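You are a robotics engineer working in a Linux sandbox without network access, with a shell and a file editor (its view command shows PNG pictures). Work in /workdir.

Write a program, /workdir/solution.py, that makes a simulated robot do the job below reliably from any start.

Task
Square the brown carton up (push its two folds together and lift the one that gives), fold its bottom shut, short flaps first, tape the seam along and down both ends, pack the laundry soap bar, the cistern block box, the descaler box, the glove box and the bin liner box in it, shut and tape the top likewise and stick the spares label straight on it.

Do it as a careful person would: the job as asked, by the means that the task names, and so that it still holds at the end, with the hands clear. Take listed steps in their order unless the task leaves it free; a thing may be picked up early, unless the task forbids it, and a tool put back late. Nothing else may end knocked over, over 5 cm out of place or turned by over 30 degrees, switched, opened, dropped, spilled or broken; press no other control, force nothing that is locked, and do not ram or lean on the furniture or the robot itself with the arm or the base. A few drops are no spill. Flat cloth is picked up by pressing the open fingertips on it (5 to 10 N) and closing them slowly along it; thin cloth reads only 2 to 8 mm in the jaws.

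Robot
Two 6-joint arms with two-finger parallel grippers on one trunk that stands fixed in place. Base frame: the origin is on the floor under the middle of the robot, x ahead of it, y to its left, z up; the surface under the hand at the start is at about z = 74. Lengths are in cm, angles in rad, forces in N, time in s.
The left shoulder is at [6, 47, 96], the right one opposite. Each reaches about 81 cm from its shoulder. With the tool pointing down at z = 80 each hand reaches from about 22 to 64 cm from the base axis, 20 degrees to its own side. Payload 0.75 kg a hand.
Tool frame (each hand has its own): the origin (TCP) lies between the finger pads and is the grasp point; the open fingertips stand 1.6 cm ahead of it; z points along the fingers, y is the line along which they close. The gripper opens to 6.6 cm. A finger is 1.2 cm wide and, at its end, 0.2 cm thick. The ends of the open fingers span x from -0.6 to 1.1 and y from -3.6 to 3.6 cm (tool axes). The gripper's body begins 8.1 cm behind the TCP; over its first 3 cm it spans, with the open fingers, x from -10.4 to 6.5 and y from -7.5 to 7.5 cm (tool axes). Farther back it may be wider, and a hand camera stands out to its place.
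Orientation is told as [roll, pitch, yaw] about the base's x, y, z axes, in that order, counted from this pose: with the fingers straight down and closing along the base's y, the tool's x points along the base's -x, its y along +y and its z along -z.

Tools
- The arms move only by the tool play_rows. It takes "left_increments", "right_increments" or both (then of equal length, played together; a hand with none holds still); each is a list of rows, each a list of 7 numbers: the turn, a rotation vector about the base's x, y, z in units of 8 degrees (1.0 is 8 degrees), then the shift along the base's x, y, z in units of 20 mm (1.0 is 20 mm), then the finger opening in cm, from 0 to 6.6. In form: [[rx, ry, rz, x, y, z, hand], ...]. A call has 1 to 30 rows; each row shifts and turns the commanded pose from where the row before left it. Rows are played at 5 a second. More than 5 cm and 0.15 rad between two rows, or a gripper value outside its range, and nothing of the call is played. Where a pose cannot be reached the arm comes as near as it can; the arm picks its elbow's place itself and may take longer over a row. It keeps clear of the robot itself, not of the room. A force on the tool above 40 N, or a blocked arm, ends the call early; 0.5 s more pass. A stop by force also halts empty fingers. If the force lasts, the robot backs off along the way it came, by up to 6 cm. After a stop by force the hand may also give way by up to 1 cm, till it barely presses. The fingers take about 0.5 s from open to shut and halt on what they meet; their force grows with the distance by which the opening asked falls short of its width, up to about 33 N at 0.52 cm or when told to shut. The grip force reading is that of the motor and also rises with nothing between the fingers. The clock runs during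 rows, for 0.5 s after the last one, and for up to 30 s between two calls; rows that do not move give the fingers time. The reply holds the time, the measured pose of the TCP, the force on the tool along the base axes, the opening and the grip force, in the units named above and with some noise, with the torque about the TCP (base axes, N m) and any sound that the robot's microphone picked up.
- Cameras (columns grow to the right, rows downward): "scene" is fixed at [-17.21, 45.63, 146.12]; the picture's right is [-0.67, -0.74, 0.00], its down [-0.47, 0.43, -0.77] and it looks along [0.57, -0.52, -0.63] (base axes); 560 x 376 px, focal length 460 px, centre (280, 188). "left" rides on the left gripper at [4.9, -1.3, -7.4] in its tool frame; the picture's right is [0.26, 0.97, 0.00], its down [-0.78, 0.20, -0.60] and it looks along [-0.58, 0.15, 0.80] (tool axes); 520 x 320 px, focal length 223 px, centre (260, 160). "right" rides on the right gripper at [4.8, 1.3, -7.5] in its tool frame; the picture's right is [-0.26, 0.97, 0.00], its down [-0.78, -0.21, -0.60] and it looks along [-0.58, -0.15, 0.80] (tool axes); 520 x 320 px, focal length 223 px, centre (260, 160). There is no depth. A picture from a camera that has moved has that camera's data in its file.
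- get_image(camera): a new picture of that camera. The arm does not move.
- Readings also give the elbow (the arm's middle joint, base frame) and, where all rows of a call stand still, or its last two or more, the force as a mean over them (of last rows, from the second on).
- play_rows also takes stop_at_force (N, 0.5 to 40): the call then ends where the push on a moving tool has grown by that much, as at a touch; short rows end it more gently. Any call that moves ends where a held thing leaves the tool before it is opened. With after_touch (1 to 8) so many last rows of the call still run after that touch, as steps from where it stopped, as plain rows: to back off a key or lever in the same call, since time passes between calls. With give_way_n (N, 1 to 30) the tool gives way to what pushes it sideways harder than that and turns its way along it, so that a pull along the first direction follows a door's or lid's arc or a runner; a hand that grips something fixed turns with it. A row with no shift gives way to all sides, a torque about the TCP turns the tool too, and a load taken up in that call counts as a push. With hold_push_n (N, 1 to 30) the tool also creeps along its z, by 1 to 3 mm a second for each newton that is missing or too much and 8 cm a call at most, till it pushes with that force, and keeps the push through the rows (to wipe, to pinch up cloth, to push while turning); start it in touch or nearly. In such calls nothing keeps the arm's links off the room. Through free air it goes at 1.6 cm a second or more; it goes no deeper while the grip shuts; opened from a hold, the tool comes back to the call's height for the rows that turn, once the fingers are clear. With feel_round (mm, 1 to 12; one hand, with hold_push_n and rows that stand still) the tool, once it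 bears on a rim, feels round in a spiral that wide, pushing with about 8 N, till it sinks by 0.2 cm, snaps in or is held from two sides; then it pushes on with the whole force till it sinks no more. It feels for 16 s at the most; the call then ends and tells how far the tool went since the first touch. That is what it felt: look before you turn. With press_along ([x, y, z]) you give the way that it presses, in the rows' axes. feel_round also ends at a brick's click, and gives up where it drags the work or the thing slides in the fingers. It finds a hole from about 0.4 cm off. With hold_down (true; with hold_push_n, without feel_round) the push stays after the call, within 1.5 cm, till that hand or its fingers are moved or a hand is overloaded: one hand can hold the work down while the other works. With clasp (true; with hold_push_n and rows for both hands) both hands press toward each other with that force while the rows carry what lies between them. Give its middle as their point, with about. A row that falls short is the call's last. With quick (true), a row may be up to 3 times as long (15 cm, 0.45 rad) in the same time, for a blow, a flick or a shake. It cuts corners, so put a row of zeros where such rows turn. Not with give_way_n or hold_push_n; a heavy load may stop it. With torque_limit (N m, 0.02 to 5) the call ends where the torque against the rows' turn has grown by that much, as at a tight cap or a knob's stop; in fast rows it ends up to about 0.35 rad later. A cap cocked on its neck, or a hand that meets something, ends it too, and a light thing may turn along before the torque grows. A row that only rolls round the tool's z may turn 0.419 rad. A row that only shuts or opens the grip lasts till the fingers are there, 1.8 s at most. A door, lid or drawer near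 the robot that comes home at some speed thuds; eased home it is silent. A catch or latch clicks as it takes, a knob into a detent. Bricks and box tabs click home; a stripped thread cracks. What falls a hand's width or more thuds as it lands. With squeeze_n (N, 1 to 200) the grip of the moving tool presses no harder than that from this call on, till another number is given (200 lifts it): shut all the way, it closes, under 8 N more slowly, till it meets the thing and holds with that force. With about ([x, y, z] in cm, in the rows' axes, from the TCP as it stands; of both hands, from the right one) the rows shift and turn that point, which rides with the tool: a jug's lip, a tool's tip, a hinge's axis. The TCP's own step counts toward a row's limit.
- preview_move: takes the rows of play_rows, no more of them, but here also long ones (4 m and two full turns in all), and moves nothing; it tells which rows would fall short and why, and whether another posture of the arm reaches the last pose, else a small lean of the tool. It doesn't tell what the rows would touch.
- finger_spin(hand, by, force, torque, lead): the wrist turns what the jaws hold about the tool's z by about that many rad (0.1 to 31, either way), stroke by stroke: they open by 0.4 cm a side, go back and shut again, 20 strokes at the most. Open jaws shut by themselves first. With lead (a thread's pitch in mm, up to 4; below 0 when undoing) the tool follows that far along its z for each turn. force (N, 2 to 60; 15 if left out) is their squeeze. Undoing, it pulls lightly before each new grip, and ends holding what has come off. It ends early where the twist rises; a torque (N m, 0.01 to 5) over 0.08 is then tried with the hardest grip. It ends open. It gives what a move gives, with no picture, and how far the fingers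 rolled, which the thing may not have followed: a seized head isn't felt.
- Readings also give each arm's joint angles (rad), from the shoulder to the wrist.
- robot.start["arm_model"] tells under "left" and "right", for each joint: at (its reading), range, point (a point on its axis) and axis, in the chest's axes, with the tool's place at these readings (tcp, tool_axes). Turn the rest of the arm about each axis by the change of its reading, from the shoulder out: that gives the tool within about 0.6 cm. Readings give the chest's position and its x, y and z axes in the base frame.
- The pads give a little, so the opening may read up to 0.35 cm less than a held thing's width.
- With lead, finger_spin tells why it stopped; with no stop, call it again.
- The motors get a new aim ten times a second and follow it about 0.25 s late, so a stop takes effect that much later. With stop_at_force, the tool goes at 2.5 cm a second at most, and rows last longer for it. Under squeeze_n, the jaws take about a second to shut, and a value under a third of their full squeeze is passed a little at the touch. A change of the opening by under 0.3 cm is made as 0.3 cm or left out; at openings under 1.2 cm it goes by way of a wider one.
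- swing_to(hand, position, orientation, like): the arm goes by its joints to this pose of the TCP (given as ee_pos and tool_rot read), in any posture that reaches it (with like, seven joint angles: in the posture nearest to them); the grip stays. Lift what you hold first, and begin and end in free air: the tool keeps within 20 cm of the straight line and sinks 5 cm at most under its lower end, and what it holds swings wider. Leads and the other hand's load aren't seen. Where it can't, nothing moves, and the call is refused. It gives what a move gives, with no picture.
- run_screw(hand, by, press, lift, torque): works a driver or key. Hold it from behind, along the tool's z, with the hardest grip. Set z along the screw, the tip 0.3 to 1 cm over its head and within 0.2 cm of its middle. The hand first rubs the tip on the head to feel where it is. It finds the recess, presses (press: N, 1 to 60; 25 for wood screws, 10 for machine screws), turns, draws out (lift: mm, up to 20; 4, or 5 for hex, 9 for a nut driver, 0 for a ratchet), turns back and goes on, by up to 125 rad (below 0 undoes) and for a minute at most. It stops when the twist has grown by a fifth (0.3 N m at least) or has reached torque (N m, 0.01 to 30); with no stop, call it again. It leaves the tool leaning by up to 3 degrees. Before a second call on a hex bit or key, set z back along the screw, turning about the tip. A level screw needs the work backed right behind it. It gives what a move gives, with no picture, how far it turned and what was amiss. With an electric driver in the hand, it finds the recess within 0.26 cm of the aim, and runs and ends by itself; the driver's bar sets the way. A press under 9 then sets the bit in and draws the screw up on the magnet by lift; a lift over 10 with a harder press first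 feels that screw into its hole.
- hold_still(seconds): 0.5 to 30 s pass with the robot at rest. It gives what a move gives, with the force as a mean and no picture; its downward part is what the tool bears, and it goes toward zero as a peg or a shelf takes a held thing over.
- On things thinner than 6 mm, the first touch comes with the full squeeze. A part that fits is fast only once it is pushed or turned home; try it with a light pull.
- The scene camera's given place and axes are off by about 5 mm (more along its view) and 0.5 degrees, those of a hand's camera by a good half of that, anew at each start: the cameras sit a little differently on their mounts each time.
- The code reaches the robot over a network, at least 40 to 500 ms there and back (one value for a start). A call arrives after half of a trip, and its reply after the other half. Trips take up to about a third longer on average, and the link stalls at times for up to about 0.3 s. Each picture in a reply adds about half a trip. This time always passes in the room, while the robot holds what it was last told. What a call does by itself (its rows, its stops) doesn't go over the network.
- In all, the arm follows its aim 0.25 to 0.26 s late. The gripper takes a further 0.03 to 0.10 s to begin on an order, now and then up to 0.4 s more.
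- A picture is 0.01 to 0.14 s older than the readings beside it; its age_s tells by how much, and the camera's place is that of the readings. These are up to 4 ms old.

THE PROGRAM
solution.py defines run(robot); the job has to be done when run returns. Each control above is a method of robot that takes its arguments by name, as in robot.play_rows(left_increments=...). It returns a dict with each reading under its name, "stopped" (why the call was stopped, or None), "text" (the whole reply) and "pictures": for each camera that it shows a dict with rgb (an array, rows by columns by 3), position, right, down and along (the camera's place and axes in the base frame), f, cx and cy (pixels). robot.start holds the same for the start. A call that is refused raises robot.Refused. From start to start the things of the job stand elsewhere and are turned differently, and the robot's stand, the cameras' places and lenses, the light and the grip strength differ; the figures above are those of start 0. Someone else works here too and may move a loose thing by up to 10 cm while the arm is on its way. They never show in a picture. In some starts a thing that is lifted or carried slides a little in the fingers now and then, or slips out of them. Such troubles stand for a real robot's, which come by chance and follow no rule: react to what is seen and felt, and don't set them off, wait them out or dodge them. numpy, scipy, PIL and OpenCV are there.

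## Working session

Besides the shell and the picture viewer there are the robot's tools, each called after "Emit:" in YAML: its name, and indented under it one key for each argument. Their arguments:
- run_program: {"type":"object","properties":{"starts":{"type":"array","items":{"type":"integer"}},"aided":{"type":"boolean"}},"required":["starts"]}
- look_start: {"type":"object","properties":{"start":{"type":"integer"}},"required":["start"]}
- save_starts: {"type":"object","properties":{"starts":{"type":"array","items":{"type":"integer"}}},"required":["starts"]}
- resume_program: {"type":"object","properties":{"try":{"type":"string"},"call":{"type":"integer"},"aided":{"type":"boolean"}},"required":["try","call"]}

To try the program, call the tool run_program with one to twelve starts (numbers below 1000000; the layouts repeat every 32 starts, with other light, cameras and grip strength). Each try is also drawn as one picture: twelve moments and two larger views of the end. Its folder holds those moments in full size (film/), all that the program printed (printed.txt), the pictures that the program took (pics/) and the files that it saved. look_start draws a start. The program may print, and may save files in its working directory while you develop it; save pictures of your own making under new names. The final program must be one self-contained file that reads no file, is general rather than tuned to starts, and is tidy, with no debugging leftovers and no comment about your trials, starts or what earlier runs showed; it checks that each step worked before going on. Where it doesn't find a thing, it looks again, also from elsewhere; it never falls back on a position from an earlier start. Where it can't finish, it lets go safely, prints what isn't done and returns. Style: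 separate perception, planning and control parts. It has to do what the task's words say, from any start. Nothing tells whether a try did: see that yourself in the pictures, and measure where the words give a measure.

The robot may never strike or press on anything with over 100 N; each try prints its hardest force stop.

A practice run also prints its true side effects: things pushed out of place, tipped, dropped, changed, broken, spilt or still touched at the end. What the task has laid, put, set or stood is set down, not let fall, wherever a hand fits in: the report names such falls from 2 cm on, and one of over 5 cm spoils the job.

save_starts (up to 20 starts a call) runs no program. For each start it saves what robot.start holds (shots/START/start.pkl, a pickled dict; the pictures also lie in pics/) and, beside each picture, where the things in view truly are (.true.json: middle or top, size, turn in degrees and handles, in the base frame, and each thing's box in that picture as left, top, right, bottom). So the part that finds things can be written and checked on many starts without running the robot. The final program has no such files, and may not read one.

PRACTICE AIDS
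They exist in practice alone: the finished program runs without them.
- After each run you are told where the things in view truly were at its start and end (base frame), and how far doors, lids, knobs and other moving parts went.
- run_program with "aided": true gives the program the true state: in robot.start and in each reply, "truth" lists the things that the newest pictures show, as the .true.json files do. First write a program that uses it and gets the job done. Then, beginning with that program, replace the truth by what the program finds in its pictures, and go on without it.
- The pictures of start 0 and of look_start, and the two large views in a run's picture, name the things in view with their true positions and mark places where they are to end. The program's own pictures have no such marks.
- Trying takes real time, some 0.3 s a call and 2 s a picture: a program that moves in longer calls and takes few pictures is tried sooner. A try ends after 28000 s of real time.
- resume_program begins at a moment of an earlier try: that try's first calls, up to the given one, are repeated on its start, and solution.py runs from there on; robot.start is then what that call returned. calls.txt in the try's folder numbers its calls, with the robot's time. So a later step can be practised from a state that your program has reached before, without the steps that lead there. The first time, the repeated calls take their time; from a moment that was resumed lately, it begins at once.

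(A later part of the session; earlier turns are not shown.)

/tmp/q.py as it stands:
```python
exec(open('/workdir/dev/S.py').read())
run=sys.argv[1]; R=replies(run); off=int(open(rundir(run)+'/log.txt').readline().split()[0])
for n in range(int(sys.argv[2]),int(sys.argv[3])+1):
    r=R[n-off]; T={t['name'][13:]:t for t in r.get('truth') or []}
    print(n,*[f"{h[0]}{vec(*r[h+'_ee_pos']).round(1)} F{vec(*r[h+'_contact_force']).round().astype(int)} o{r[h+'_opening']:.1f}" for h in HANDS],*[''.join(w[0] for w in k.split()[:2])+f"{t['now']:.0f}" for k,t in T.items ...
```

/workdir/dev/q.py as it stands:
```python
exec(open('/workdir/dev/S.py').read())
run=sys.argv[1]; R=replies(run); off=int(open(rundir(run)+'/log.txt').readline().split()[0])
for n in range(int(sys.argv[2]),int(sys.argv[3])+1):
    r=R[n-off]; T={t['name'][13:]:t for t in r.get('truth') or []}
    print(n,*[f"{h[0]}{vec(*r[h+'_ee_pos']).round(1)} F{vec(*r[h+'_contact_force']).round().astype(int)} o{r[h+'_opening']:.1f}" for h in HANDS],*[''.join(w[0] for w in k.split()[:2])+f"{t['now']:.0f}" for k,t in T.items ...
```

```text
truly, parts that move: brown carton back wall turns from 90 (shut) to 0 (open) degrees: 178 at the start, 45 to 178 on the way, 92.3 at the end; brown carton back bottom flap turns from 90 (shut) to 0 (open) degrees: 0 at the start, -2.3 to 90.3 on the way, 90.1 at the end; brown carton right wall turns from 90 (shut) to 0 (open) degrees: 2 at the start, 2 to 135 on the way, 87.7 at the end; brown carton left wall turns from 90 (shut) to 0 (open) degrees: 2 at the start, 2 to 135 on the way, 87.7 at the end; brown carton left bottom flap turns from 90 (shut) to 0 (open) degrees: 0 at the start, 0 to 134.1 on the way, 89.7 at the end; brown carton back top flap turns from 90 (shut) to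 0 (open) degrees: 0 at the start, -2 to 90.3 on the way, 90.2 at the end; brown carton right bottom flap turns from 90 (shut) to 0 (open) degrees: -0 at the start, -0.8 to 135.1 on the way, 89.8 at the end; brown carton front bottom flap turns from 90 (shut) to 0 (open) degrees: 0 at the start, -0.9 to 90.3 on the way, 90.2 at the end

start 47: the program ran to its end; ended at 2556 s after 989 calls; force stops 1, the hardest at 44 N; side effects: none; picture: runs/134_start47/film.png
truly, at the start (base frame, cm): brown carton middle [41.7, -5.9, 74.2], turned -65.0 degrees; laundry soap bar middle [40.5, 34.4, 75.7], turned -8.0 degrees; brown carton inside top [37.5, -7.9, 82.8], turned -65.0 degrees; cistern block box middle [43.8, 17.5, 75.5], turned 105.0 degrees; descaler box middle [33.1, 15.8, 75.8], turned -149.0 degrees; glove box middle [34.5, -40.7, 75.9], turned -17.0 degrees; bin liner box middle [56.4, -38.0, 76.0], turned 28.0 degrees; spares label middle [57.6, 14.2, 81.5], turned -80.0 degrees; brown carton left wall middle [40.2, -2.8, 74.9], turned to 2.0 degrees (shut 90.0, open 0.0); brown carton left bottom flap middle [31.9, -6.7, 74.9], turned to 0.0 degrees (shut 90.0, open 0.0); brown carton left top flap middle [48.6, 1.2, 74.9], turned to 0.0 degrees (shut 90.0, open 0.0); brown carton front bottom flap middle [33.0, -10.0, 74.2], turned to 0.0 degrees (shut 90.0, open 0.0); brown carton back bottom flap middle [40.3, -25.4, 75.2], turned to 0.0 degrees (shut 90.0, open 0.0); brown carton front top flap middle [50.4, -1.8, 74.2], turned to 0.0 degrees (shut 90.0, open 0.0); brown carton back wall middle [49.0, -21.3, 75.2], turned to 178.0 degrees (shut 90.0, open 0.0); label feeder middle [60.2, 14.6, 77.7], turned -80.0 degrees
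truly, at the end (base frame, cm): brown carton middle [37.7, 1.1, 79.5], turned -2.0 degrees; spares label middle [37.4, -4.9, 85.1], turned -92.0 degrees; brown carton front top flap middle [37.6, -3.3, 84.8], turned to 90.2 degrees (shut 90.0, open 0.0); brown carton left top flap middle [29.9, -7.2, 84.4], turned to 89.9 degrees (shut 90.0, open 0.0); red tape gun middle [45.4, -58.0, 76.9], turned 9.0 degrees; brown carton left wall middle [25.5, -7.2, 79.5], turned to 87.7 degrees (shut 90.0, open 0.0); brown carton right top flap middle [45.6, -8.1, 84.4], turned to 89.9 degrees (shut 90.0, open 0.0); brown carton back top flap middle [37.9, -12.0, 84.8], turned to 90.1 degrees (shut 90.0, open 0.0); brown carton back wall middle [37.7, -16.3, 79.5], turned to 92.3 degrees (shut 90.0, open 0.0); label feeder middle [60.2, 14.6, 77.7], turned -80.0 degrees
truly, parts that move: brown carton left wall turns from 90 (shut) to 0 (open) degrees: 2 at the start, 2 to 135 on the way, 87.7 at the end; brown carton left bottom flap turns from 90 (shut) to 0 (open) degrees: 0 at the start, 0 to 137.1 on the way, 89.7 at the end; brown carton left top flap turns from 90 (shut) to 0 (open) degrees: 0 at the start, -0.6 to 129.8 on the way, 89.9 at the end; brown carton front bottom flap turns from 90 (shut) to 0 (open) degrees: 0 at the start, -0.4 to 90.3 on the way, 90 at the end; brown carton back bottom flap turns from 90 (shut) to 0 (open) degrees: 0 at the start, -1.3 to 90.3 on the way, 90 at the end; brown carton front top flap turns from 90 (shut) to 0 (open) degrees: 0 at the start, -1.3 to 90.3 on the way, 90.2 at the end; brown carton back wall turns from 90 (shut) to 0 (open) degrees: 178 at the start, 45 to 178 on the way, 92.3 at the end; brown carton back top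 flap turns from 90 (shut) to 0 (open) degrees: 0 at the start, -1.4 to 90.3 on the way, 90.1 at the end

start 52: the program ran to its end; ended at 1668 s after 638 calls; force stops 0; side effects: sp carton back top is still touched; sp carton front top is still touched; picture: runs/134_start52/film.png
truly, at the start (base frame, cm): brown carton middle [35.0, -0.4, 74.2], turned -101.0 degrees; laundry soap bar middle [31.8, 22.2, 75.7], turned -26.0 degrees; brown carton inside top [30.3, 0.5, 82.8], turned -101.0 degrees; cistern block box middle [27.4, 36.3, 75.5], turned 111.0 degrees; descaler box middle [38.1, 44.2, 75.8], turned -16.0 degrees; glove box middle [33.3, -33.5, 75.9], turned -20.0 degrees; bin liner box middle [61.3, -32.0, 76.0], turned 21.0 degrees; spares label middle [50.6, 23.2, 81.5], turned -58.0 degrees; brown carton back wall middle [31.9, -17.1, 75.2], turned to 178.0 degrees (shut 90.0, open 0.0); brown carton left wall middle [35.6, 3.1, 74.9], turned to 2.0 degrees (shut 90.0, open 0.0); brown carton back top flap middle [41.3, -18.9, 75.2], turned to 0.0 degrees (shut 90.0, open 0.0); label feeder middle [52.8, 24.6, 77.7], turned -58.0 degrees; brown carton front top flap middle [44.4, -2.2, 74.2], turned to 0.0 degrees (shut 90.0, open 0.0); brown carton back bottom flap middle [22.4, -15.3, 75.2], turned to 0.0 degrees (shut 90.0, open 0.0); brown carton left top flap middle [44.7, 1.4, 74.9], turned to 0.0 degrees (shut 90.0, open 0.0); brown carton front bottom flap middle [25.5, 1.4, 74.2], turned to 0.0 degrees (shut 90.0, open 0.0)
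truly, at the end (base frame, cm): brown carton middle [40.0, 2.1, 79.5], turned -1.0 degrees; spares label middle [50.6, 23.2, 81.5], turned -58.0 degrees; brown carton left top flap middle [32.3, -6.3, 84.4], turned to 89.7 degrees (shut 90.0, open 0.0); brown carton back top flap middle [40.4, -11.0, 84.9], turned to 89.0 degrees (shut 90.0, open 0.0); brown carton front top flap middle [39.9, -2.2, 84.9], turned to 88.3 degrees (shut 90.0, open 0.0); brown carton left wall middle [27.9, -6.4, 79.5], turned to 87.7 degrees (shut 90.0, open 0.0); brown carton back wall middle [40.3, -15.3, 79.5], turned to 92.3 degrees (shut 90.0, open 0.0); brown carton right top flap middle [48.0, -6.9, 84.4], turned to 89.7 degrees (shut 90.0, open 0.0); red tape gun middle [56.0, -24.3, 78.9], turned 162.0 degrees; brown carton right wall middle [52.3, -6.8, 79.5], turned to 87.7 degrees (shut 90.0, open 0.0); carton leaflet middle [75.8, -1.2, 87.3], turned -92.0 degrees; label feeder middle [52.8, 24.6, 77.7], turned -58.0 degrees
truly, parts that move: brown carton back wall turns from 90 (shut) to 0 (open) degrees: 178 at the start, 45 to 178 on the way, 92.3 at the end; brown carton left wall turns from 90 (shut) to 0 (open) degrees: 2 at the start, 2 to 135 on the way, 87.7 at the end; brown carton back top flap turns from 90 (shut) to 0 (open) degrees: 0 at the start, -1.2 to 90.2 on the way, 89 at the end; brown carton front top flap turns from 90 (shut) to 0 (open) degrees: 0 at the start, -1.4 to 90.3 on the way, 88.3 at the end; brown carton back bottom flap turns from 90 (shut) to 0 (open) degrees: 0 at the start, -0.9 to 90.3 on the way, 90.1 at the end; brown carton left top flap turns from 90 (shut) to 0 (open) degrees: 0 at the start, -0.3 to 129 on the way, 89.7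 at the end; brown carton front bottom flap turns from 90 (shut) to 0 (open) degrees: 0 at the start, 0 to 90.3 on the way, 90.2 at the end; brown carton left bottom flap turns from 90 (shut) to 0 (open) degrees: 0 at the start, 0 to 135.9 on the way, 89.8 at the end

start 53: the program ran to its end; ended at 1783 s after 687 calls; force stops 0; side effects: none; picture: runs/134_start53/film.png
truly, at the start (base frame, cm): brown carton middle [38.3, -3.8, 74.2], turned -97.0 degrees; laundry soap bar middle [29.2, 15.7, 75.7], turned 0.0 degrees; brown carton inside top [33.6, -3.2, 82.8], turned -97.0 degrees; cistern block box middle [29.4, 25.2, 75.5], turned 17.0 degrees; descaler box middle [33.5, 36.7, 75.8], turned 158.0 degrees; glove box middle [28.0, -35.6, 75.9], turned -5.0 degrees; bin liner box middle [52.7, -36.5, 76.0], turned 11.0 degrees; spares label middle [54.8, 21.3, 81.5], turned -78.0 degrees; brown carton back wall middle [36.2, -20.7, 75.2], turned to 178.0 degrees (shut 90.0, open 0.0); brown carton back top flap middle [45.8, -21.8, 75.2], turned to 0.0 degrees (shut 90.0, open 0.0); brown carton back bottom flap middle [26.7, -19.5, 75.2], turned to 0.0 degrees (shut 90.0, open 0.0); brown carton front top flap middle [47.8, -5.0, 74.2], turned to 0.0 degrees (shut 90.0, open 0.0); brown carton left wall middle [38.7, -0.3, 74.9], turned to 2.0 degrees (shut 90.0, open 0.0); brown carton left top flap middle [47.9, -1.4, 74.9], turned to 0.0 degrees (shut 90.0, open 0.0); brown carton front bottom flap middle [28.7, -2.6, 74.2], turned to 0.0 degrees (shut 90.0, open 0.0); brown carton left bottom flap middle [29.5, 0.8, 74.9], turned to 0.0 degrees (shut 90.0, open 0.0)
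truly, at the end (base frame, cm): brown carton middle [40.7, 2.4, 79.5], turned -3.0 degrees; spares label middle [40.1, -3.4, 85.0], turned -92.0 degrees; red tape gun middle [42.5, -54.8, 76.9], turned 9.0 degrees; brown carton back wall middle [40.4, -15.0, 79.5], turned to 92.3 degrees (shut 90.0, open 0.0); brown carton back top flap middle [40.6, -10.7, 84.8], turned to 90.2 degrees (shut 90.0, open 0.0); brown carton left top flap middle [32.7, -5.7, 84.4], turned to 90.0 degrees (shut 90.0, open 0.0)
truly, parts that move: brown carton back wall turns from 90 (shut) to 0 (open) degrees: 178 at the start, 45 to 178 on the way, 92.3 at the end; brown carton back top flap turns from 90 (shut) to 0 (open) degrees: 0 at the start, -1.5 to 90.3 on the way, 90.2 at the end; brown carton back bottom flap turns from 90 (shut) to 0 (open) degrees: 0 at the start, -1.9 to 90.3 on the way, 90.1 at the end; brown carton front top flap turns from 90 (shut) to 0 (open) degrees: 0 at the start, -1.4 to 90.3 on the way, 90.3 at the end; brown carton left wall turns from 90 (shut) to 0 (open) degrees: 2 at the start, 2 to 135 on the way, 87.7 at the end; brown carton left top flap turns from 90 (shut) to 0 (open) degrees: 0 at the start, -1 to 128.6 on the way, 90 at the end; brown carton front bottom flap turns from 90 (shut) to 0 (open) degrees: 0 at the start, -0.2 to 90.3 on the way, 90.1 at the end; brown carton left bottom flap turns from 90 (shut) to 0 (open) degrees: 0 at the start, 0 to 138.3 on the way, 89.7 at the end

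start 54: the program ran to its end; ended at 2116 s after 721 calls; force stops 0; side effects: none; picture: runs/134_start54/film.png
truly, at the start (base frame, cm): laundry soap bar middle [36.7, 24.9, 75.7], turned 166.0 degrees; brown carton inside top [31.3, 6.2, 82.8], turned -95.0 degrees; cistern block box middle [30.4, 36.4, 75.5], turned 0.0 degrees; descaler box middle [41.6, 55.0, 75.8], turned -65.0 degrees; glove box middle [31.6, -27.1, 75.9], turned 14.0 degrees; bin liner box middle [55.4, -26.6, 76.0], turned 18.0 degrees; spares label middle [49.2, 29.9, 81.5], turned -68.0 degrees; label feeder middle [51.7, 30.9, 77.7], turned -68.0 degrees; brown carton back bottom flap middle [25.0, -10.3, 75.2], turned to 0.0 degrees (shut 90.0, open 0.0); brown carton back wall middle [34.6, -11.1, 75.2], turned to 178.0 degrees (shut 90.0, open 0.0); brown carton right bottom flap middle [25.1, -13.9, 74.5], turned to -0.0 degrees (shut 90.0, open 0.0); brown carton front bottom flap middle [26.4, 6.6, 74.2], turned to 0.0 degrees (shut 90.0, open 0.0); brown carton left bottom flap middle [27.1, 10.1, 74.9], turned to 0.0 degrees (shut 90.0, open 0.0); brown carton left wall middle [36.3, 9.3, 74.9], turned to 2.0 degrees (shut 90.0, open 0.0); brown carton back top flap middle [44.2, -11.9, 75.2], turned to 0.0 degrees (shut 90.0, open 0.0); brown carton right top flap middle [43.5, -15.4, 74.5], turned to -0.0 degrees (shut 90.0, open 0.0)
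truly, at the end (base frame, cm): brown carton middle [40.9, 2.4, 79.5], turned -3.0 degrees; spares label middle [40.8, -3.6, 85.0], turned -95.0 degrees; red tape gun middle [40.4, -41.7, 76.9], turned -4.0 degrees; label feeder middle [51.7, 30.9, 77.7], turned -68.0 degrees; brown carton back wall middle [40.6, -15.0, 79.5], turned to 92.2 degrees (shut 90.0, open 0.0); brown carton back top flap middle [40.9, -10.7, 84.8], turned to 90.1 degrees (shut 90.0, open 0.0); brown carton left top flap middle [32.9, -5.7, 84.4], turned to 90.0 degrees (shut 90.0, open 0.0)
truly, parts that move: brown carton back bottom flap turns from 90 (shut) to 0 (open) degrees: 0 at the start, -0.4 to 90.3 on the way, 90.1 at the end; brown carton back wall turns from 90 (shut) to 0 (open) degrees: 178 at the start, 45 to 178 on the way, 92.2 at the end; brown carton right bottom flap turns from 90 (shut) to 0 (open) degrees: -0 at the start, -0.9 to 133.5 on the way, 89.8 at the end; brown carton front bottom flap turns from 90 (shut) to 0 (open) degrees: 0 at the start, -0.6 to 90.3 on the way, 90 at the end; brown carton left bottom flap turns from 90 (shut) to 0 (open) degrees: 0 at the start, 0 to 137.4 on the way, 89.7 at the end; brown carton left wall turns from 90 (shut) to 0 (open) degrees: 2 at the start, 2 to 135 on the way, 87.8 at the end; brown carton back top flap turns from 90 (shut) to 0 (open) degrees: 0 at the start, -1.5 to 90.3 on the way, 90.1 at the end; brown carton right top flap turns from 90 (shut) to 0 (open) degrees: -0 at the start, -0 to 125 on the way, 90 at the end

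start 55: the program ran to its end; ended at 669 s after 266 calls; force stops 0; side effects: none; picture: runs/134_start55/film.png
truly, at the start (base frame, cm): laundry soap bar middle [31.2, 9.9, 75.7], turned -20.0 degrees; brown carton inside top [37.1, -7.8, 82.8], turned -101.0 degrees; cistern block box middle [38.3, 37.2, 75.5], turned 0.0 degrees; descaler box middle [36.1, 21.7, 75.8], turned -80.0 degrees; glove box middle [32.1, -45.2, 75.9], turned 4.0 degrees; bin liner box middle [48.5, -43.8, 76.0], turned 5.0 degrees; spares label middle [48.9, 15.2, 81.5], turned -87.0 degrees; brown carton back wall middle [38.5, -25.3, 75.2], turned to 178.0 degrees (shut 90.0, open 0.0); brown carton back bottom flap middle [29.1, -23.5, 75.2], turned to 0.0 degrees (shut 90.0, open 0.0); brown carton back top flap middle [48.0, -27.1, 75.2], turned to 0.0 degrees (shut 90.0, open 0.0); brown carton front bottom flap middle [32.2, -6.8, 74.2], turned to 0.0 degrees (shut 90.0, open 0.0); brown carton left wall middle [42.4, -5.2, 74.9], turned to 2.0 degrees (shut 90.0, open 0.0); label feeder middle [51.5, 15.4, 77.7], turned -87.0 degrees; brown carton left bottom flap middle [33.3, -3.5, 74.9], turned to 0.0 degrees (shut 90.0, open 0.0); brown carton front top flap middle [51.2, -10.4, 74.2], turned to 0.0 degrees (shut 90.0, open 0.0); brown carton left top flap middle [51.4, -6.9, 74.9], turned to 0.0 degrees (shut 90.0, open 0.0)
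truly, at the end (base frame, cm): brown carton middle [36.3, 3.7, 87.9], turned 176.0 degrees; laundry soap bar middle [31.2, 9.9, 75.7], turned -20.0 degrees; cistern block box middle [38.3, 37.2, 75.5], turned 0.0 degrees; descaler box middle [36.1, 21.7, 75.8], turned -80.0 degrees; glove box middle [25.3, -60.7, 75.9], turned -105.0 degrees; bin liner box middle [52.2, -70.5, 76.0], turned 20.0 degrees; spares label middle [48.9, 15.2, 81.5], turned -87.0 degrees; brown carton back bottom flap middle [34.8, -10.1, 95.8], turned to 53.3 degrees (shut 90.0, open 0.0); brown carton right bottom flap middle [27.6, -4.6, 92.9], turned to 88.9 degrees (shut 90.0, open 0.0); brown carton front bottom flap middle [36.1, 0.2, 95.8], turned to 53.3 degrees (shut 90.0, open 0.0); brown carton right wall middle [23.3, -4.1, 87.9], turned to 87.8 degrees (shut 90.0, open 0.0); red tape gun middle [32.9, -73.9, 76.9], turned 5.0 degrees; brown carton right top flap middle [23.3, -4.1, 78.7], turned to 0.0 degrees (shut 90.0, open 0.0); brown carton front top flap middle [36.3, 3.5, 78.3], turned to 2.2 degrees (shut 90.0, open 0.0); label feeder middle [51.5, 15.4, 77.7], turned -87.0 degrees
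truly, parts that move: brown carton back wall turns from 90 (shut) to 0 (open) degrees: 178 at the start, 45 to 178 on the way, 92.3 at the end; brown carton back bottom flap turns from 90 (shut) to 0 (open) degrees: 0 at the start, -2.6 to 90.3 on the way, 53.3 at the end; brown carton back top flap turns from 90 (shut) to 0 (open) degrees: 0 at the start, 0 to 2.8 on the way, 0.3 at the end; brown carton front bottom flap turns from 90 (shut) to 0 (open) degrees: 0 at the start, 0 to 90.3 on the way, 53.3 at the end; brown carton left wall turns from 90 (shut) to 0 (open) degrees: 2 at the start, 2 to 135 on the way, 87.7 at the end; brown carton left bottom flap turns from 90 (shut) to 0 (open) degrees: 0 at the start, 0 to 134.8 on the way, 90 at the end; brown carton front top flap turns from 90 (shut) to 0 (open) degrees: 0 at the start, 0 to 3 on the way, 2.2 at the end; brown carton left top flap turns from 90 (shut) to 0 (open) degrees: 0 at the start, 0 to 0 on the way, 0 at the end
```

```bash
cd /workdir; dev/s 134 2
```

```text
== 134_start32 677 1979.1
52/S1 f 58 flat ca (39.5 -10.5 -76) e(0.2 -0.3 1)
 g 63 glove b e(-0.9 7.5 3) -> None
 f 86 flat ca (39.4 -10.4 -76) e(0.1 -0.2 1)
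671/S20 DONE
== 134_start33 765 2000.4
52/S1 f 58 flat ca (38.2 -16.0 -89) e(-0.4 0.0 1)
 f 88 flat ca (38.2 -16.0 -89) e(-0.4 0.0 1)
313/S9 Trying again: the left arm cannot follow its path.
 Trying again: the left arm cannot follow its path.
419/S10 g 441 cistern e(-0.5 0.3 -0) -> e(-0.8 0.4 1)
451/S11 g 471 descale e(-0.6 0.2 0) -> e(-0.7 0.4 -0)
 g 473 descale e(-0.7 0.4 -0) -> e(-0.8 0.5 0)
516/S13 g 538 bin lin e(-0.3 0.4 1) -> e(-0.6 0.5 1)
759/S20 DONE
== 134_start36 751 1931.5
52/S1 f 58 flat ca (39.7 -12.8 -106) e(-0.1 -0.4 1)
 f 76 flat ca (39.7 -12.6 -106) e(-0.1 -0.3 1)
 f 98 flat ca (39.5 -11.9 -94) e(0.1 -0.5 1)
 f 117 flat ca (39.5 -11.8 -93) e(0.1 -0.4 2)
 f 131 flat ca (36.2 -14.5 -96) e(0.2 -0.2 2)
356/S9 g 390 laundry e(-0.4 0.5 0) -> e(-0.6 0.6 0)
435/S11 g 457 descale e(-0.1 0.7 -1) -> e(0.0 1.0 -1)
682/S18 ! 699 ["left hand out of reach, approached as far as the arm can: row 9 (row 9: the arm can't take that pose from this posture; short by 0.7 cm and 0.087 rad)"]
737/S20 DONE
== 134_start45 280 828.2
52/S1 f 58 flat ca (43.2 -8.8 -94) e(0.2 -0.2 1)
 ! 74 ["stopped in row 7 (right hand): changed by as much as was asked"]
 f 98 flat ca (43.2 -8.7 -94) e(0.2 -0.1 1)
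261/S6 h 268 (([-0.1,  0. , -0. ]), 10)
 Trying again: the right arm cannot follow its path.
 h 280 (([-0. ,  0. ,  0.1]), 9)
 EXC Setback('the right arm cannot follow its path') [('let_go', 2318), ('lay_gun', 2218), ('move', 1673), ('follow', 1665)]
== 134_start46 423 1167.8
52/S1 f 58 flat ca (46.4 -13.3 -84) e(0.4 -0.6 -0)
 ! 65 ['stopped in row 5 (left hand): the held thing left the tool']
 Trying again: a move ended early (stopped in row 5 (left hand): the held thing left the tool).
 f 78 flat ca (46.5 -13.3 -84) e(0.4 -0.7 -0)
 f 108 flat ca (46.4 -13.2 -84) e(0.4 -0.6 0)
401/S11 ! 420 ["left hand out of reach, approached as far as the arm can: row 10 (row 10: the arm can't take that pose from this posture; short by 1.7 cm and 0.07 rad)"]
 ! 421 ["left hand out of reach, approached as far as the arm can: row 1 (row 1: the arm can't take that pose from this posture; short by 0.6 cm and 0.017 rad)"]
 ! 422 ["left hand out of reach, approached as far as the arm can: row 1 (row 1: the arm can't take that pose from this posture; short by 0.5 cm and 0.017 rad)"]
 Trying again: the left arm is held up on its way.
 EXC Setback('the left arm cannot follow its path') [('let_go', 2320), ('nudge', 1676), ('move', 1673), ('follow', 1665)]
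== 134_start47 988 2556.0
52/S1 f 58 flat ca (45.6 -14.0 -64) e(0.1 -0.4 1)
 g 63 bin lin e(-0.1 -0.4 0) -> e(-0.4 -0.6 0)
 f 76 flat ca (45.5 -14.0 -64) e(0.1 -0.4 1)
 Trying again: the carton has slipped from between the hands.
 f 113 flat ca (46.6 -14.4 -62) e(1.2 -0.4 2)
 f 131 flat ca (46.6 -14.6 -62) e(1.2 -0.5 2)
 f 145 flat ca (41.1 -9.4 -62) e(0.4 -0.4 0)
 f 165 flat ca (41.1 -9.4 -61) e(0.3 -0.4 1)
 Trying again: the carton has slipped from between the hands.
 f 198 flat ca (41.1 -10.0 -61) e(0.2 -0.3 0)
 Trying again: the carton does not open.
 f 229 flat ca (43.1 -10.1 -59) e(2.0 -0.0 2)
667/S16 h 737 (([1.6, 0. , 0.1]), -4)
 h 742 (([1.9, 0. , 0.2]), -4)
 h 747 (([2. , 0. , 0.5]), -7)
 h 752 (([2.2, 0. , 0.7]), -9)
 h 757 (([2.7, 0. , 1.3]), -15)
 Trying again: the tape gun has slid in the fingers.
 ! 759 ['stopped in row 5 (right hand): passed its limit at 44 N']
 Trying again: the right arm is held up on its way.
 h 769 (([2.8, 0. , 1.1]), -13)
 h 845 (([1.1, 0. , 1.1]), 0)
 h 852 (([1.6, 0. , 1.5]), -23)
 Trying again: the tape gun has slid in the fingers.
 h 860 (([2.2, 0. , 1.1]), 1)
939/S18 ! 970 ["left hand out of reach, approached as far as the arm can: row 14 (row 14: the arm would meet the robot's body; short by 0.4 cm and 0.0 rad)"]
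 Trying again: a move ended early (out of reach).
 ! 971 ["left hand out of reach, approached as far as the arm can: row 1 (row 1: the arm would meet the robot's body; short by 0.9 cm and 0.017 rad)"]
 987 stick_label
 EXC KeyError('label') [('stick_label', 2267), ('find', 1823)]
== 134_start48 260 645.4
53/S1 f 59 flat ca (48.5 -24.2 -98) e(0.3 -0.9 1)
 ! 89 ["stopped in row 7 (right hand): changed by as much as was asked"]
 f 95 bin lin (59.5 -51.4 -9) e(-0.2 -0.9 -1)
 g 97 bin lin e(-0.2 -0.9 -1) -> e(-0.3 -0.6 0)
 g 99 bin lin e(-0.3 -0.6 0) -> e(-0.4 -0.7 -0)
 g 106 bin lin e(-0.1 -0.8 -0) -> e(-0.6 -0.7 -0)
 f 112 flat ca (48.4 -24.2 -98) e(0.2 -1.0 1)
 f 127 flat ca (41.0 -20.0 -94) e(0.1 -0.7 -0)
209/S5 g 251 tape gu e(-0.3 -0.7 -0) -> e(-0.3 -0.8 -0)
 g 253 tape gu e(-0.3 -0.8 -0) -> e(-0.3 -0.7 -0)
 Trying again: the right arm cannot follow its path.
 Trying again: the right arm cannot follow its path.
 ! 260 ['heard: thud, thud']
 EXC Setback('the right arm cannot follow its path') [('let_go', 2320), ('nudge', 1676), ('move', 1673), ('follow', 1665)]
== 134_start50 741 2085.4
52/S1 f 58 flat ca (45.9 -9.1 -94) e(0.5 -0.7 1)
 f 103 flat ca (45.9 -9.0 -94) e(0.5 -0.6 1)
308/S6 h 315 (([1.4, 0. , 0.2]), 0)
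403/S10 g 426 cistern e(0.6 -0.1 -1) -> e(0.7 -0.2 -1)
436/S11 g 459 descale e(0.6 -0.3 0) -> e(0.7 -0.4 0)
684/S18 g 693 label e(0.7 -0.2 1) -> e(0.8 -0.3 0)
 g 695 label e(0.8 -0.3 0) -> e(0.9 -0.5 -4)
735/S20 DONE
== 134_start52 636 1667.8
52/S1 f 58 flat ca (33.9 -9.3 -99) e(0.5 -0.5 2)
 f 77 flat ca (33.8 -9.2 -99) e(0.5 -0.5 2)
 f 90 flat ca (36.1 -9.1 -98) e(0.3 -0.6 1)
375/S11 ! 400 ["left hand out of reach, approached as far as the arm can: row 8 (row 8: the arm can't take that pose from this posture; short by 2.5 cm and 0.052 rad)"]
 ! 401 ["left hand out of reach, approached as far as the arm can: row 1 (row 1: the arm can't take that pose from this posture; short by 1.2 cm and 0.017 rad)"]
536/S16 ! 586 ['stopped (right hand): the held thing left the tool']
 Trying again: a swing ended early (stopped (right hand): the held thing left the tool).
 f 607 tape gu (56.4 -21.8 3) e(-1.7 3.0 -160)
 g 610 tape gu e(0.7 2.3 -159) -> None
 EXC Failure('the tape gun is not to be seen') [('shut_and_tape', 2099), ('tape_seam', 2224), ('take_gun', 2191), ('settle_gun', 2171), ('fetch_gun', 2160), ('move_gun', 2148), ('approach', 1907), ('find', 1828)]
== 134_start53 686 1783.0
52/S1 f 58 flat ca (37.4 -12.6 -96) e(0.1 -0.4 1)
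 f 88 flat ca (37.5 -12.5 -96) e(0.1 -0.3 1)
680/S20 DONE
== 134_start54 720 2115.5
52/S1 f 58 flat ca (35.0 -3.1 -94) e(-0.3 -0.4 1)
 ! 67 ['stopped in row 5 (left hand): the held thing left the tool']
 Trying again: a move ended early (stopped in row 5 (left hand): the held thing left the tool).
 f 80 flat ca (35.0 -3.1 -94) e(-0.3 -0.4 1)
 f 111 flat ca (35.0 -3.2 -94) e(-0.3 -0.5 1)
193/S5 g 236 tape gu e(-0.6 -0.2 -0) -> e(-0.7 -0.1 0)
437/S12 g 459 glove b e(-0.5 -0.2 0) -> e(-0.7 -0.3 0)
469/S13 g 491 bin lin e(-0.4 -0.3 0) -> e(-0.7 -0.4 0)
623/S17 h 630 (([1.3, 0. , 0.9]), -20)
652/S18 g 663 label e(-0.2 -0.5 1) -> e(-0.5 -0.7 -1)
 ! 668 ["left hand out of reach, approached as far as the arm can: row 8 (row 8: the arm can't take that pose from this posture; short by 0.3 cm and 0.052 rad)"]
706/S20 g 715 tape gu e(-0.5 -0.3 -0) -> e(-0.7 -0.4 -0)
 DONE
== 134_start55 266 668.6
52/S1 f 58 flat ca (40.5 -16.9 -100) e(0.3 0.1 1)
 g 70 glove b e(1.1 0.3 1) -> e(0.9 0.1 2)
 g 82 bin lin e(0.8 0.4 1) -> e(0.8 0.4 1)
 f 88 flat ca (40.5 -17.0 -100) e(0.3 0.1 1)
 f 103 flat ca (38.1 -20.6 -102) e(0.2 0.0 1)
216/S5 f 255 tape gu (50.4 -58.8 4) e(0.8 0.6 1)
 g 258 tape gu e(0.8 0.6 1) -> e(0.9 0.4 1)
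 g 260 tape gu e(0.9 0.4 1) -> e(0.9 0.3 -0)
 Trying again: the right arm cannot follow its path.
 Trying again: the right arm cannot follow its path.
 EXC Setback('the right arm cannot follow its path') [('let_go', 2320), ('nudge', 1676), ('move', 1673), ('follow', 1665)]
```

```bash
cd /workdir && export OMP_NUM_THREADS=1; cat dev/dry | head -60; python3 dev/q.py 134_start48 251 260 | cut -c1-110; python3 dev/q.py 134_start55 258 266 | cut -c1-110;  python3 dev/q.py 134_start45 266 280 | cut -c1-110 | head -4
```

```text
#!/usr/bin/env python3
"""dry RUN K : run solution.py on an ideal robot from the K-th reply of that run (-1 = last), truth frozen"""
import sys,os,glob,pickle,runpy,numpy as np
from scipy.spatial.transform import Rotation as Ro
f=open(sorted(glob.glob(f'/workdir/runs/{sys.argv[1]}*'))[-1]+'/replies.pkl','rb'); Rs=[]
try:
    while 1: Rs.append(pickle.load(f))
except EOFError: pass
k=int(sys.argv[2]); Rs=Rs[:k+1] if k>=0 else Rs; o={}; T={}
for x in Rs: o.update(x); T.update({t['name']:t for t in x.get('truth') or []})
o['truth']=list(T.values()); o['text']=''; o['stopped']=None
os.makedirs('/tmp/dry',exist_ok=True); os.chdir('/tmp/dry'); S=runpy.run_path('/workdir/solution.py')
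class R:
    start=dict(o); Refused=RuntimeError
    def play_rows(s,**kw):
        for h in('left','right'):
            for r in kw.get(h+'_increments',[]):
                r=np.array(r); M=Ro.from_rotvec(np.radians(r[:3]*8))*Ro.from_euler('xyz',o[h+'_tool_rot']); o[h+'_tool_rot']=M.as_euler('xyz'); o[h+'_ee_pos']=o[h+'_ee_pos']+2*r[3:6]; o[h+'_opening']=r[6]
                Q=S['postures'](h,S['Pose'](o[h+'_ee_pos'],M.as_matrix()@S['DOWN'],0)); q=np.delete(o[h+'_joint angles'],2)
                if Q: o[h+'_joint angles']=np.insert(min(Q,key=lambda n:abs(n-q).sum()),2,0)
        return dict(o)
    def get_image(s,camera): return dict(truth=o['truth'],pictures={camera:None})
    def swing_to(s,hand,position,orientation,like):
        o[hand+'_ee_pos']=np.array(position); o[hand+'_tool_rot']=orientation; o[hand+'_joint angles']=like; return dict(o)
    def hold_still(s,**k): return dict(o)
S['run'](R()); print(open('log.txt').read()[-int(sys.argv[3]) if len(sys.argv)>3 else -600:])
251 l[ 31.5 -10.2  96.4] F[ 1 -2 10] o6.4 r[ 49.8 -63.8  84.4] F[ 8 -4 -4] o5.0 rb90 bb90 fb89 lb90 lw89 [55.5
252 l[ 31.5 -10.2  96.4] F[ 1 -2 11] o6.4 r[ 51.9 -63.6  77. ] F[-7  3  2] o5.0 rb90 bb90 fb89 lb90 lw89 [55.5
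253 l[ 31.5 -10.2  96.4] F[ 1 -2 11] o6.4 r[ 51.9 -63.6  77. ] F[-7  3  2] o5.0 rb90 bb90 fb89 lb90 lw89 [55.5
254 l[ 31.5 -10.2  96.4] F[ 2 -3 10] o6.4 r[ 52.  -63.6  77. ] F[-8  3  3] o2.2 rb90 bb90 fb89 lb90 lw89 [55.5
255 l[ 31.5 -10.2  96.4] F[ 1 -2 10] o6.4 r[ 41.1 -63.2  85.5] F[ 1  0 -9] o2.2 rb90 bb90 fb89 lb90 lw89 [44.0
256 l[ 31.5 -10.2  96.4] F[ 1 -2 10] o6.4 r[ 35.4 -63.6  91.6] F[-9  3 -3] o2.2 rb90 bb90 fb89 lb90 lw89 [36.9
257 l[ 31.5 -10.2  96.4] F[ 1 -2 11] o6.4 r[ 35.3 -63.5  91.9] F[-5  2 -1] o4.2 rb90 bb90 fb89 lb90 lw89 [27.1
258 l[ 31.5 -10.2  96.4] F[ 1 -3  9] o6.4 r[ 35.3 -63.5  91.9] F[-4  2 -1] o4.2 rb90 bb90 fb89 lb90 lw89 [27.1
259 l[ 31.9  -7.3 102.1] F[ 4 -7 -2] o6.6 r[ 35.3 -63.5  91.9] F[-4  2 -1] o4.2 bb53 rb88 fb53 lb88 lw89 [27.1
260 l[ 31.8  -7.3 102.1] F[ 4 -8 -3] o6.6 r[ 35.3 -63.5  91.9] F[-5  2  1] o6.2 bb53 rb88 fb53 lb88 lw89 ft2 [
258 l[27.8 -8.4 97.8] F[ 2 -2 11] o6.4 r[ 45.9 -58.9  84. ] F[ 6 -3 -3] o5.0 rb90 bb90 fb89 ft3 [51.5, 15.4, 7
259 l[27.8 -8.4 97.8] F[ 1 -1 11] o6.4 r[ 48.  -59.   76.5] F[-6  1  3] o5.0 rb90 bb90 fb89 ft3 [51.5, 15.4, 7
260 l[27.8 -8.4 97.8] F[ 1 -1 11] o6.4 r[ 48.  -59.   76.5] F[-6  1  3] o5.0 rb90 bb90 fb89 ft3 [51.5, 15.4, 7
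261 l[27.8 -8.4 97.8] F[ 2 -2 10] o6.4 r[ 48.2 -58.9  76.5] F[-6  0  5] o2.2 rb90 bb90 fb89 ft3 [51.5, 15.4, 7
262 l[27.8 -8.4 97.8] F[ 1 -2 11] o6.4 r[ 34.9 -59.8  92.9] F[-9  2 -3] o2.2 rb90 bb90 fb89 ft3 [51.5, 15.4, 7
263 l[27.8 -8.4 97.8] F[ 2 -3 11] o6.4 r[ 34.8 -59.7  93.2] F[-6  2 -2] o4.2 rb90 bb90 fb89 ft3 [51.5, 15.4, 7
264 l[27.8 -8.4 97.8] F[ 2 -2 10] o6.4 r[ 34.8 -59.7  93.2] F[-6  2 -2] o4.2 rb90 bb90 fb89 ft3 [51.5, 15.4, 7
265 l[ 27.7  -5.2 103.3] F[ 1 -2 -4] o6.6 r[ 34.8 -59.7  93.2] F[-5  1 -1] o4.2 bb53 rb89 fb53 ft2 [51.5, 15.4
266 l[ 27.7  -5.2 103.3] F[ 1 -3 -4] o6.6 r[ 35.  -59.8  93.2] F[-3  1  2] o6.2 bb53 rb89 fb53 ft2 [51.5, 15.4
266 l[ 30.1  46.  104.3] F[4 0 2] o6.6 r[ 37.7 -57.8 100.6] F[-8  0 -4] o2.2 bb90 [39.1, -55.5, 97.1]
267 l[ 30.1  46.  104.3] F[4 0 2] o6.6 r[ 37.7 -57.8 100.6] F[-8  0 -4] o2.2 bb90 [39.1, -55.5, 97.1]
268 l[ 30.1  46.  104.3] F[4 0 2] o6.6 r[ 37.7 -57.8 100.6] F[-8  0 -4] o2.2 bb90 [39.2, -55.5, 97.1]
269 l[ 30.1  46.  104.3] F[6 0 1] o6.6 r[ 37.8 -57.8 100.6] F[-8  1 -6] o2.2 bb90 [39.2, -55.5, 97.1]
```

```bash
cd /workdir && sed -n 210,274p src/a_geometry.py; sed -n 23,75p src/c_travel.py; sed -n 1,56p src/d_site.py
```

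```text
# ======================================================================
# Arm model
# ======================================================================

UPPER_ARM, FOREARM, HAND_LENGTH, ELBOW_OFFSET = 30.58, 30.0, 20.0, 0.196
REACH = 59.4
JOINT_LOW = vec(-3.0, -1.75, 0.1, -2.92, -1.74, -2.92)
JOINT_HIGH = vec(3.0, 1.18, 3.0, 2.92, 2.11, 2.92)
FRICTION_LAG = np.radians([0.17, 0.56, 0.45, 0.2, 0.22, 0.18])
GRAVITY_SAG = np.radians([0.0, 0.92, 0.8, 1.0, 1.05, 0.0]) / 50
STIFFNESS = 100 * vec(43, 265, 227, 78, 37, 10.4)
FLANGE = np.array([[0.0, 0, 1], [0, 1, 0], [-1, 0, 0]])

GRIPPER_BODY = np.vstack([span(low, high).surface() for low, high in (
    ((-2.5, -7.5, -9.9), (2.5, 7.5, -7.4)),
    ((4.5, -2.5, -8.8), (6.5, 2.5, -6.6)),
    ((-11.5, -2.3, -14.2), (-6.5, 2.3, -10.1)),
    ((-3.5, -3.5, -22.4), (3.5, 3.5, -9.9)))])
FINGER = np.array([(s * w, y, TIP - d) for s in (-1, 1) for d, w, t in (
    (0, 0.5, 0.2), (1.5, 1.0, 0.9), (3, 1.5, 1.6), (5, 2.1, 2.5), (7, 2.5, 2.5)) for y in (0, t)])


def gripper_points(grip):
    finger = FINGER + Y * grip / 2
    return np.vstack([finger, finger * (1, -1, 1), GRIPPER_BODY])


def shoulder(hand):
    return vec(6, 0, 96) + 47 * SIDE[hand]


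def forward(hand, q):
    """TCP, tool axes, and each joint's point and axis."""
    sign = -SIDE[hand][1]
    waist = from_rotvec(Z * sign * q[0])
    fore = waist @ from_rotvec(Y * (q[1] + q[2] - np.pi / 2))
    rolled = fore @ from_rotvec(X * sign * q[3])
    R = rolled @ from_rotvec(Y * q[4]) @ from_rotvec(X * sign * q[5]) @ FLANGE
    base = shoulder(hand)
    elbow = base + waist @ from_rotvec(Y * (q[1] + ELBOW_OFFSET)) @ Z * UPPER_ARM
    wrist = elbow + fore[:, 0] * FOREARM
    points = np.array([base, base, elbow, wrist, wrist, wrist])
    axes = np.array([sign * Z, waist[:, 1], waist[:, 1], sign * fore[:, 0], rolled[:, 1], sign * R[:, 2]])
    return wrist + HAND_LENGTH * R[:, 2], R, points, axes


def postures(hand, pose):
    """All joint angles that reach the pose."""
    sign = -SIDE[hand][1]
    w = pose.p - HAND_LENGTH * pose.R[:, 2] - shoulder(hand)
    dist = np.linalg.norm(w)
    if not 12 < dist < REACH:
        return []
    waist, rise = np.arctan2(w[1], w[0]), np.arcsin(w[2] / dist)
    at_shoulder = np.arccos((UPPER_ARM ** 2 + dist ** 2 - FOREARM ** 2) / (2 * UPPER_ARM * dist))
    pitch = np.arccos((FOREARM ** 2 + dist ** 2 - UPPER_ARM ** 2) / (2 * FOREARM * dist)) - rise
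    lift = np.pi / 2 - rise - at_shoulder - ELBOW_OFFSET
    W = (from_rotvec(Z * waist) @ from_rotvec(Y * pitch)).T @ pose.R @ FLANGE.T
    found = [vec(sign * waist, lift, pitch + np.pi / 2 - lift,
                 sign * np.arctan2(f * W[1, 0], -f * W[2, 0]),
                 f * np.arccos(np.clip(W[0, 0], -1, 1)),
                 sign * np.arctan2(f * W[0, 1], f * W[0, 2])) for f in (1, -1)]
    return [q for q in found if (q > JOINT_LOW).all() and (q < JOINT_HIGH).all()]


    def clearance(self, q):
        centres, radii = body_balls(self.hand, q, self.grip, self.load)
        gaps = [centres[:, 2] - TABLE] + [b.distance(centres) for b in self.blocks]
        if self.other_arm is not None:
            gaps.append((cdist(centres, self.other_arm[0]) - self.other_arm[1]).min(1) - 2.0)
        return (np.min(gaps, axis=0) - radii).min()

    def is_free(self, a, b, margin):
        """Whether the straight way in joint space keeps the margin, or what its ends have of it."""
        n = int(np.abs((b - a) * (60, 60, 45, 25, 25, 20)).sum() / 4) + 2
        first, last = (min(margin, self.clearance(q) - 0.3) for q in (a, b))
        order = sorted(range(1, n), key=lambda k: (k % 4, abs(k - n / 2)))
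        return all(self.clearance(a + (b - a) * k / n) >= min(margin, first + 0.2 * (k - 1), last + 0.2 * (n - 1 - k))
                   for k in order)

    def route(self, start, goal, margin=2.5):
        """Joint-space waypoints from start to goal, or None."""
        if self.is_free(start, goal, margin):
            return [start, goal]
        stops = []
        for q in (start, goal):
            p, R = forward(self.hand, q)[:2]
            inward = unit((shoulder(self.hand) - p) * (1, 1, 0))
            for by in (6 * Z, -7 * R[:, 2], 10 * Z + 6 * inward, 18 * Z + 12 * inward, 8 * Z + 15 * SIDE[self.hand]):
                stops += postures(self.hand, Pose(p + by, R, 0))
        rng = np.random.default_rng(0)
        for spread in np.linspace(0.15, 0.7, 60):
            q = start + (goal - start) * rng.uniform() + rng.normal(0, spread, 6) - vec(0, 0.3, 0, 0, 0, 0)
            stops.append(np.clip(q, JOINT_LOW + 0.25, JOINT_HIGH - 0.1))
        nodes = [start, goal] + [q for q in stops if abs(q[4]) > 0.3 and self.clearance(q) > margin + 0.5]
        cost = cdist(*[np.array(nodes) * (2, 2, 1.5, 0.7, 1, 0.5)] * 2) + 0.3
        checked = {(0, 1)}
        cost[0, 1] = np.inf
        for _ in range(300):
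            before = csgraph.dijkstra(cost, indices=0, return_predecessors=True)[1]
            if before[1] < 0:
                return None
            chain = [1]
            while chain[0] != 0:
                chain.insert(0, before[chain[0]])
            for a, b in zip(chain, chain[1:]):
                if (a, b) not in checked and not self.is_free(nodes[a], nodes[b], margin):
                    cost[a, b] = np.inf
                    break
                checked.add((a, b))
            else:
                return [nodes[k] for k in chain]
        return None


def joint_steps(hand, a, b):
    """An eased run of joint angles from a (left out) to b, each step fit for a row."""
    n = 2


# ======================================================================
# Planning: what goes where on the table
# ======================================================================

FEASIBLE = 3.0


def prints(world, name, start, goal):
    """The points that a thing passes as it slides from one place to another."""
    ends = [(*start.p, start.yaw), (*goal.p, start.yaw + wrap(goal.yaw - start.yaw))]
    return [block.surface() for key in np.linspace(*ends, 12) for block in world.bulk(name, upright(*key))]


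def standing_way(bed, goal):
    return max((standing_up(bed, goal, lean) for lean in (0, 15, 30)), key=lambda path: min(0.3, ease("right", path[::3])))


def squaring_room(flat, bed, skew, goal):
    """The hands' paths from the flat carton to the one that stands at the goal, and the points that it passes."""
    keys, up = sum(squaring_keys(flat, bed, skew).values(), []), standing_way(bed, goal)[::2]
    points = np.vstack([tube_points(*key) for key in keys if not key.gap])
    return ([(hand, sweep(partial(fold_pose, hand), keys, 2, 0.15)) for hand in HANDS] + [("right", up)],
            [points[points[:, 2] > TABLE + 2.5]] + carried(lying_tube(bed).bulk, up))


def squaring_options(flat):
    """Where the opened carton may be laid to be stood up from there, and how the left hand may be skewed to open it."""
    return [(upright(x, flat.p[1] + aside, TABLE, yaw), skew)
            for yaw, aside, x, skew in product((-90, -80), (-2, -5, 1), (38, 41, 35), (0, 12, -12))]


def plan_squaring(world, goal):
    flat = world.things[FLAT]
    return easiest(world, squaring_options(flat), lambda option: Way(*squaring_room(flat, *option, goal), [FLAT]))


def plan_sliding(world, goal):
    """A place near the flat carton where it can be opened as it is turned, or else where it can be turned square."""
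    flat = world.things[FLAT]

    def shifting(place):
        paths, load = squaring_room(place, *squaring_options(place)[0], goal)
        return Way(paths, load + prints(world, FLAT, flat, place), [FLAT])

    def turning(place):
        unturned = Frame(place.p, flat.R)
        return Way(sliding_paths(unturned, place).items(),
                   prints(world, FLAT, flat, unturned) + prints(world, FLAT, unturned, place), [FLAT])
    spots = sorted(product(max(35, world.near_edge + 10) + vec(0, 2, 4, 6), range(-22, -3, 2), [TABLE]),
                   key=lambda spot: np.linalg.norm(spot - flat.p))
    plan = easiest(world, [Frame(spot, flat.R) for spot in spots], shifting)
    return plan if plan[2] < FEASIBLE - 1 else easiest(world, [upright(*spot, -90) for spot in spots], turning)
```

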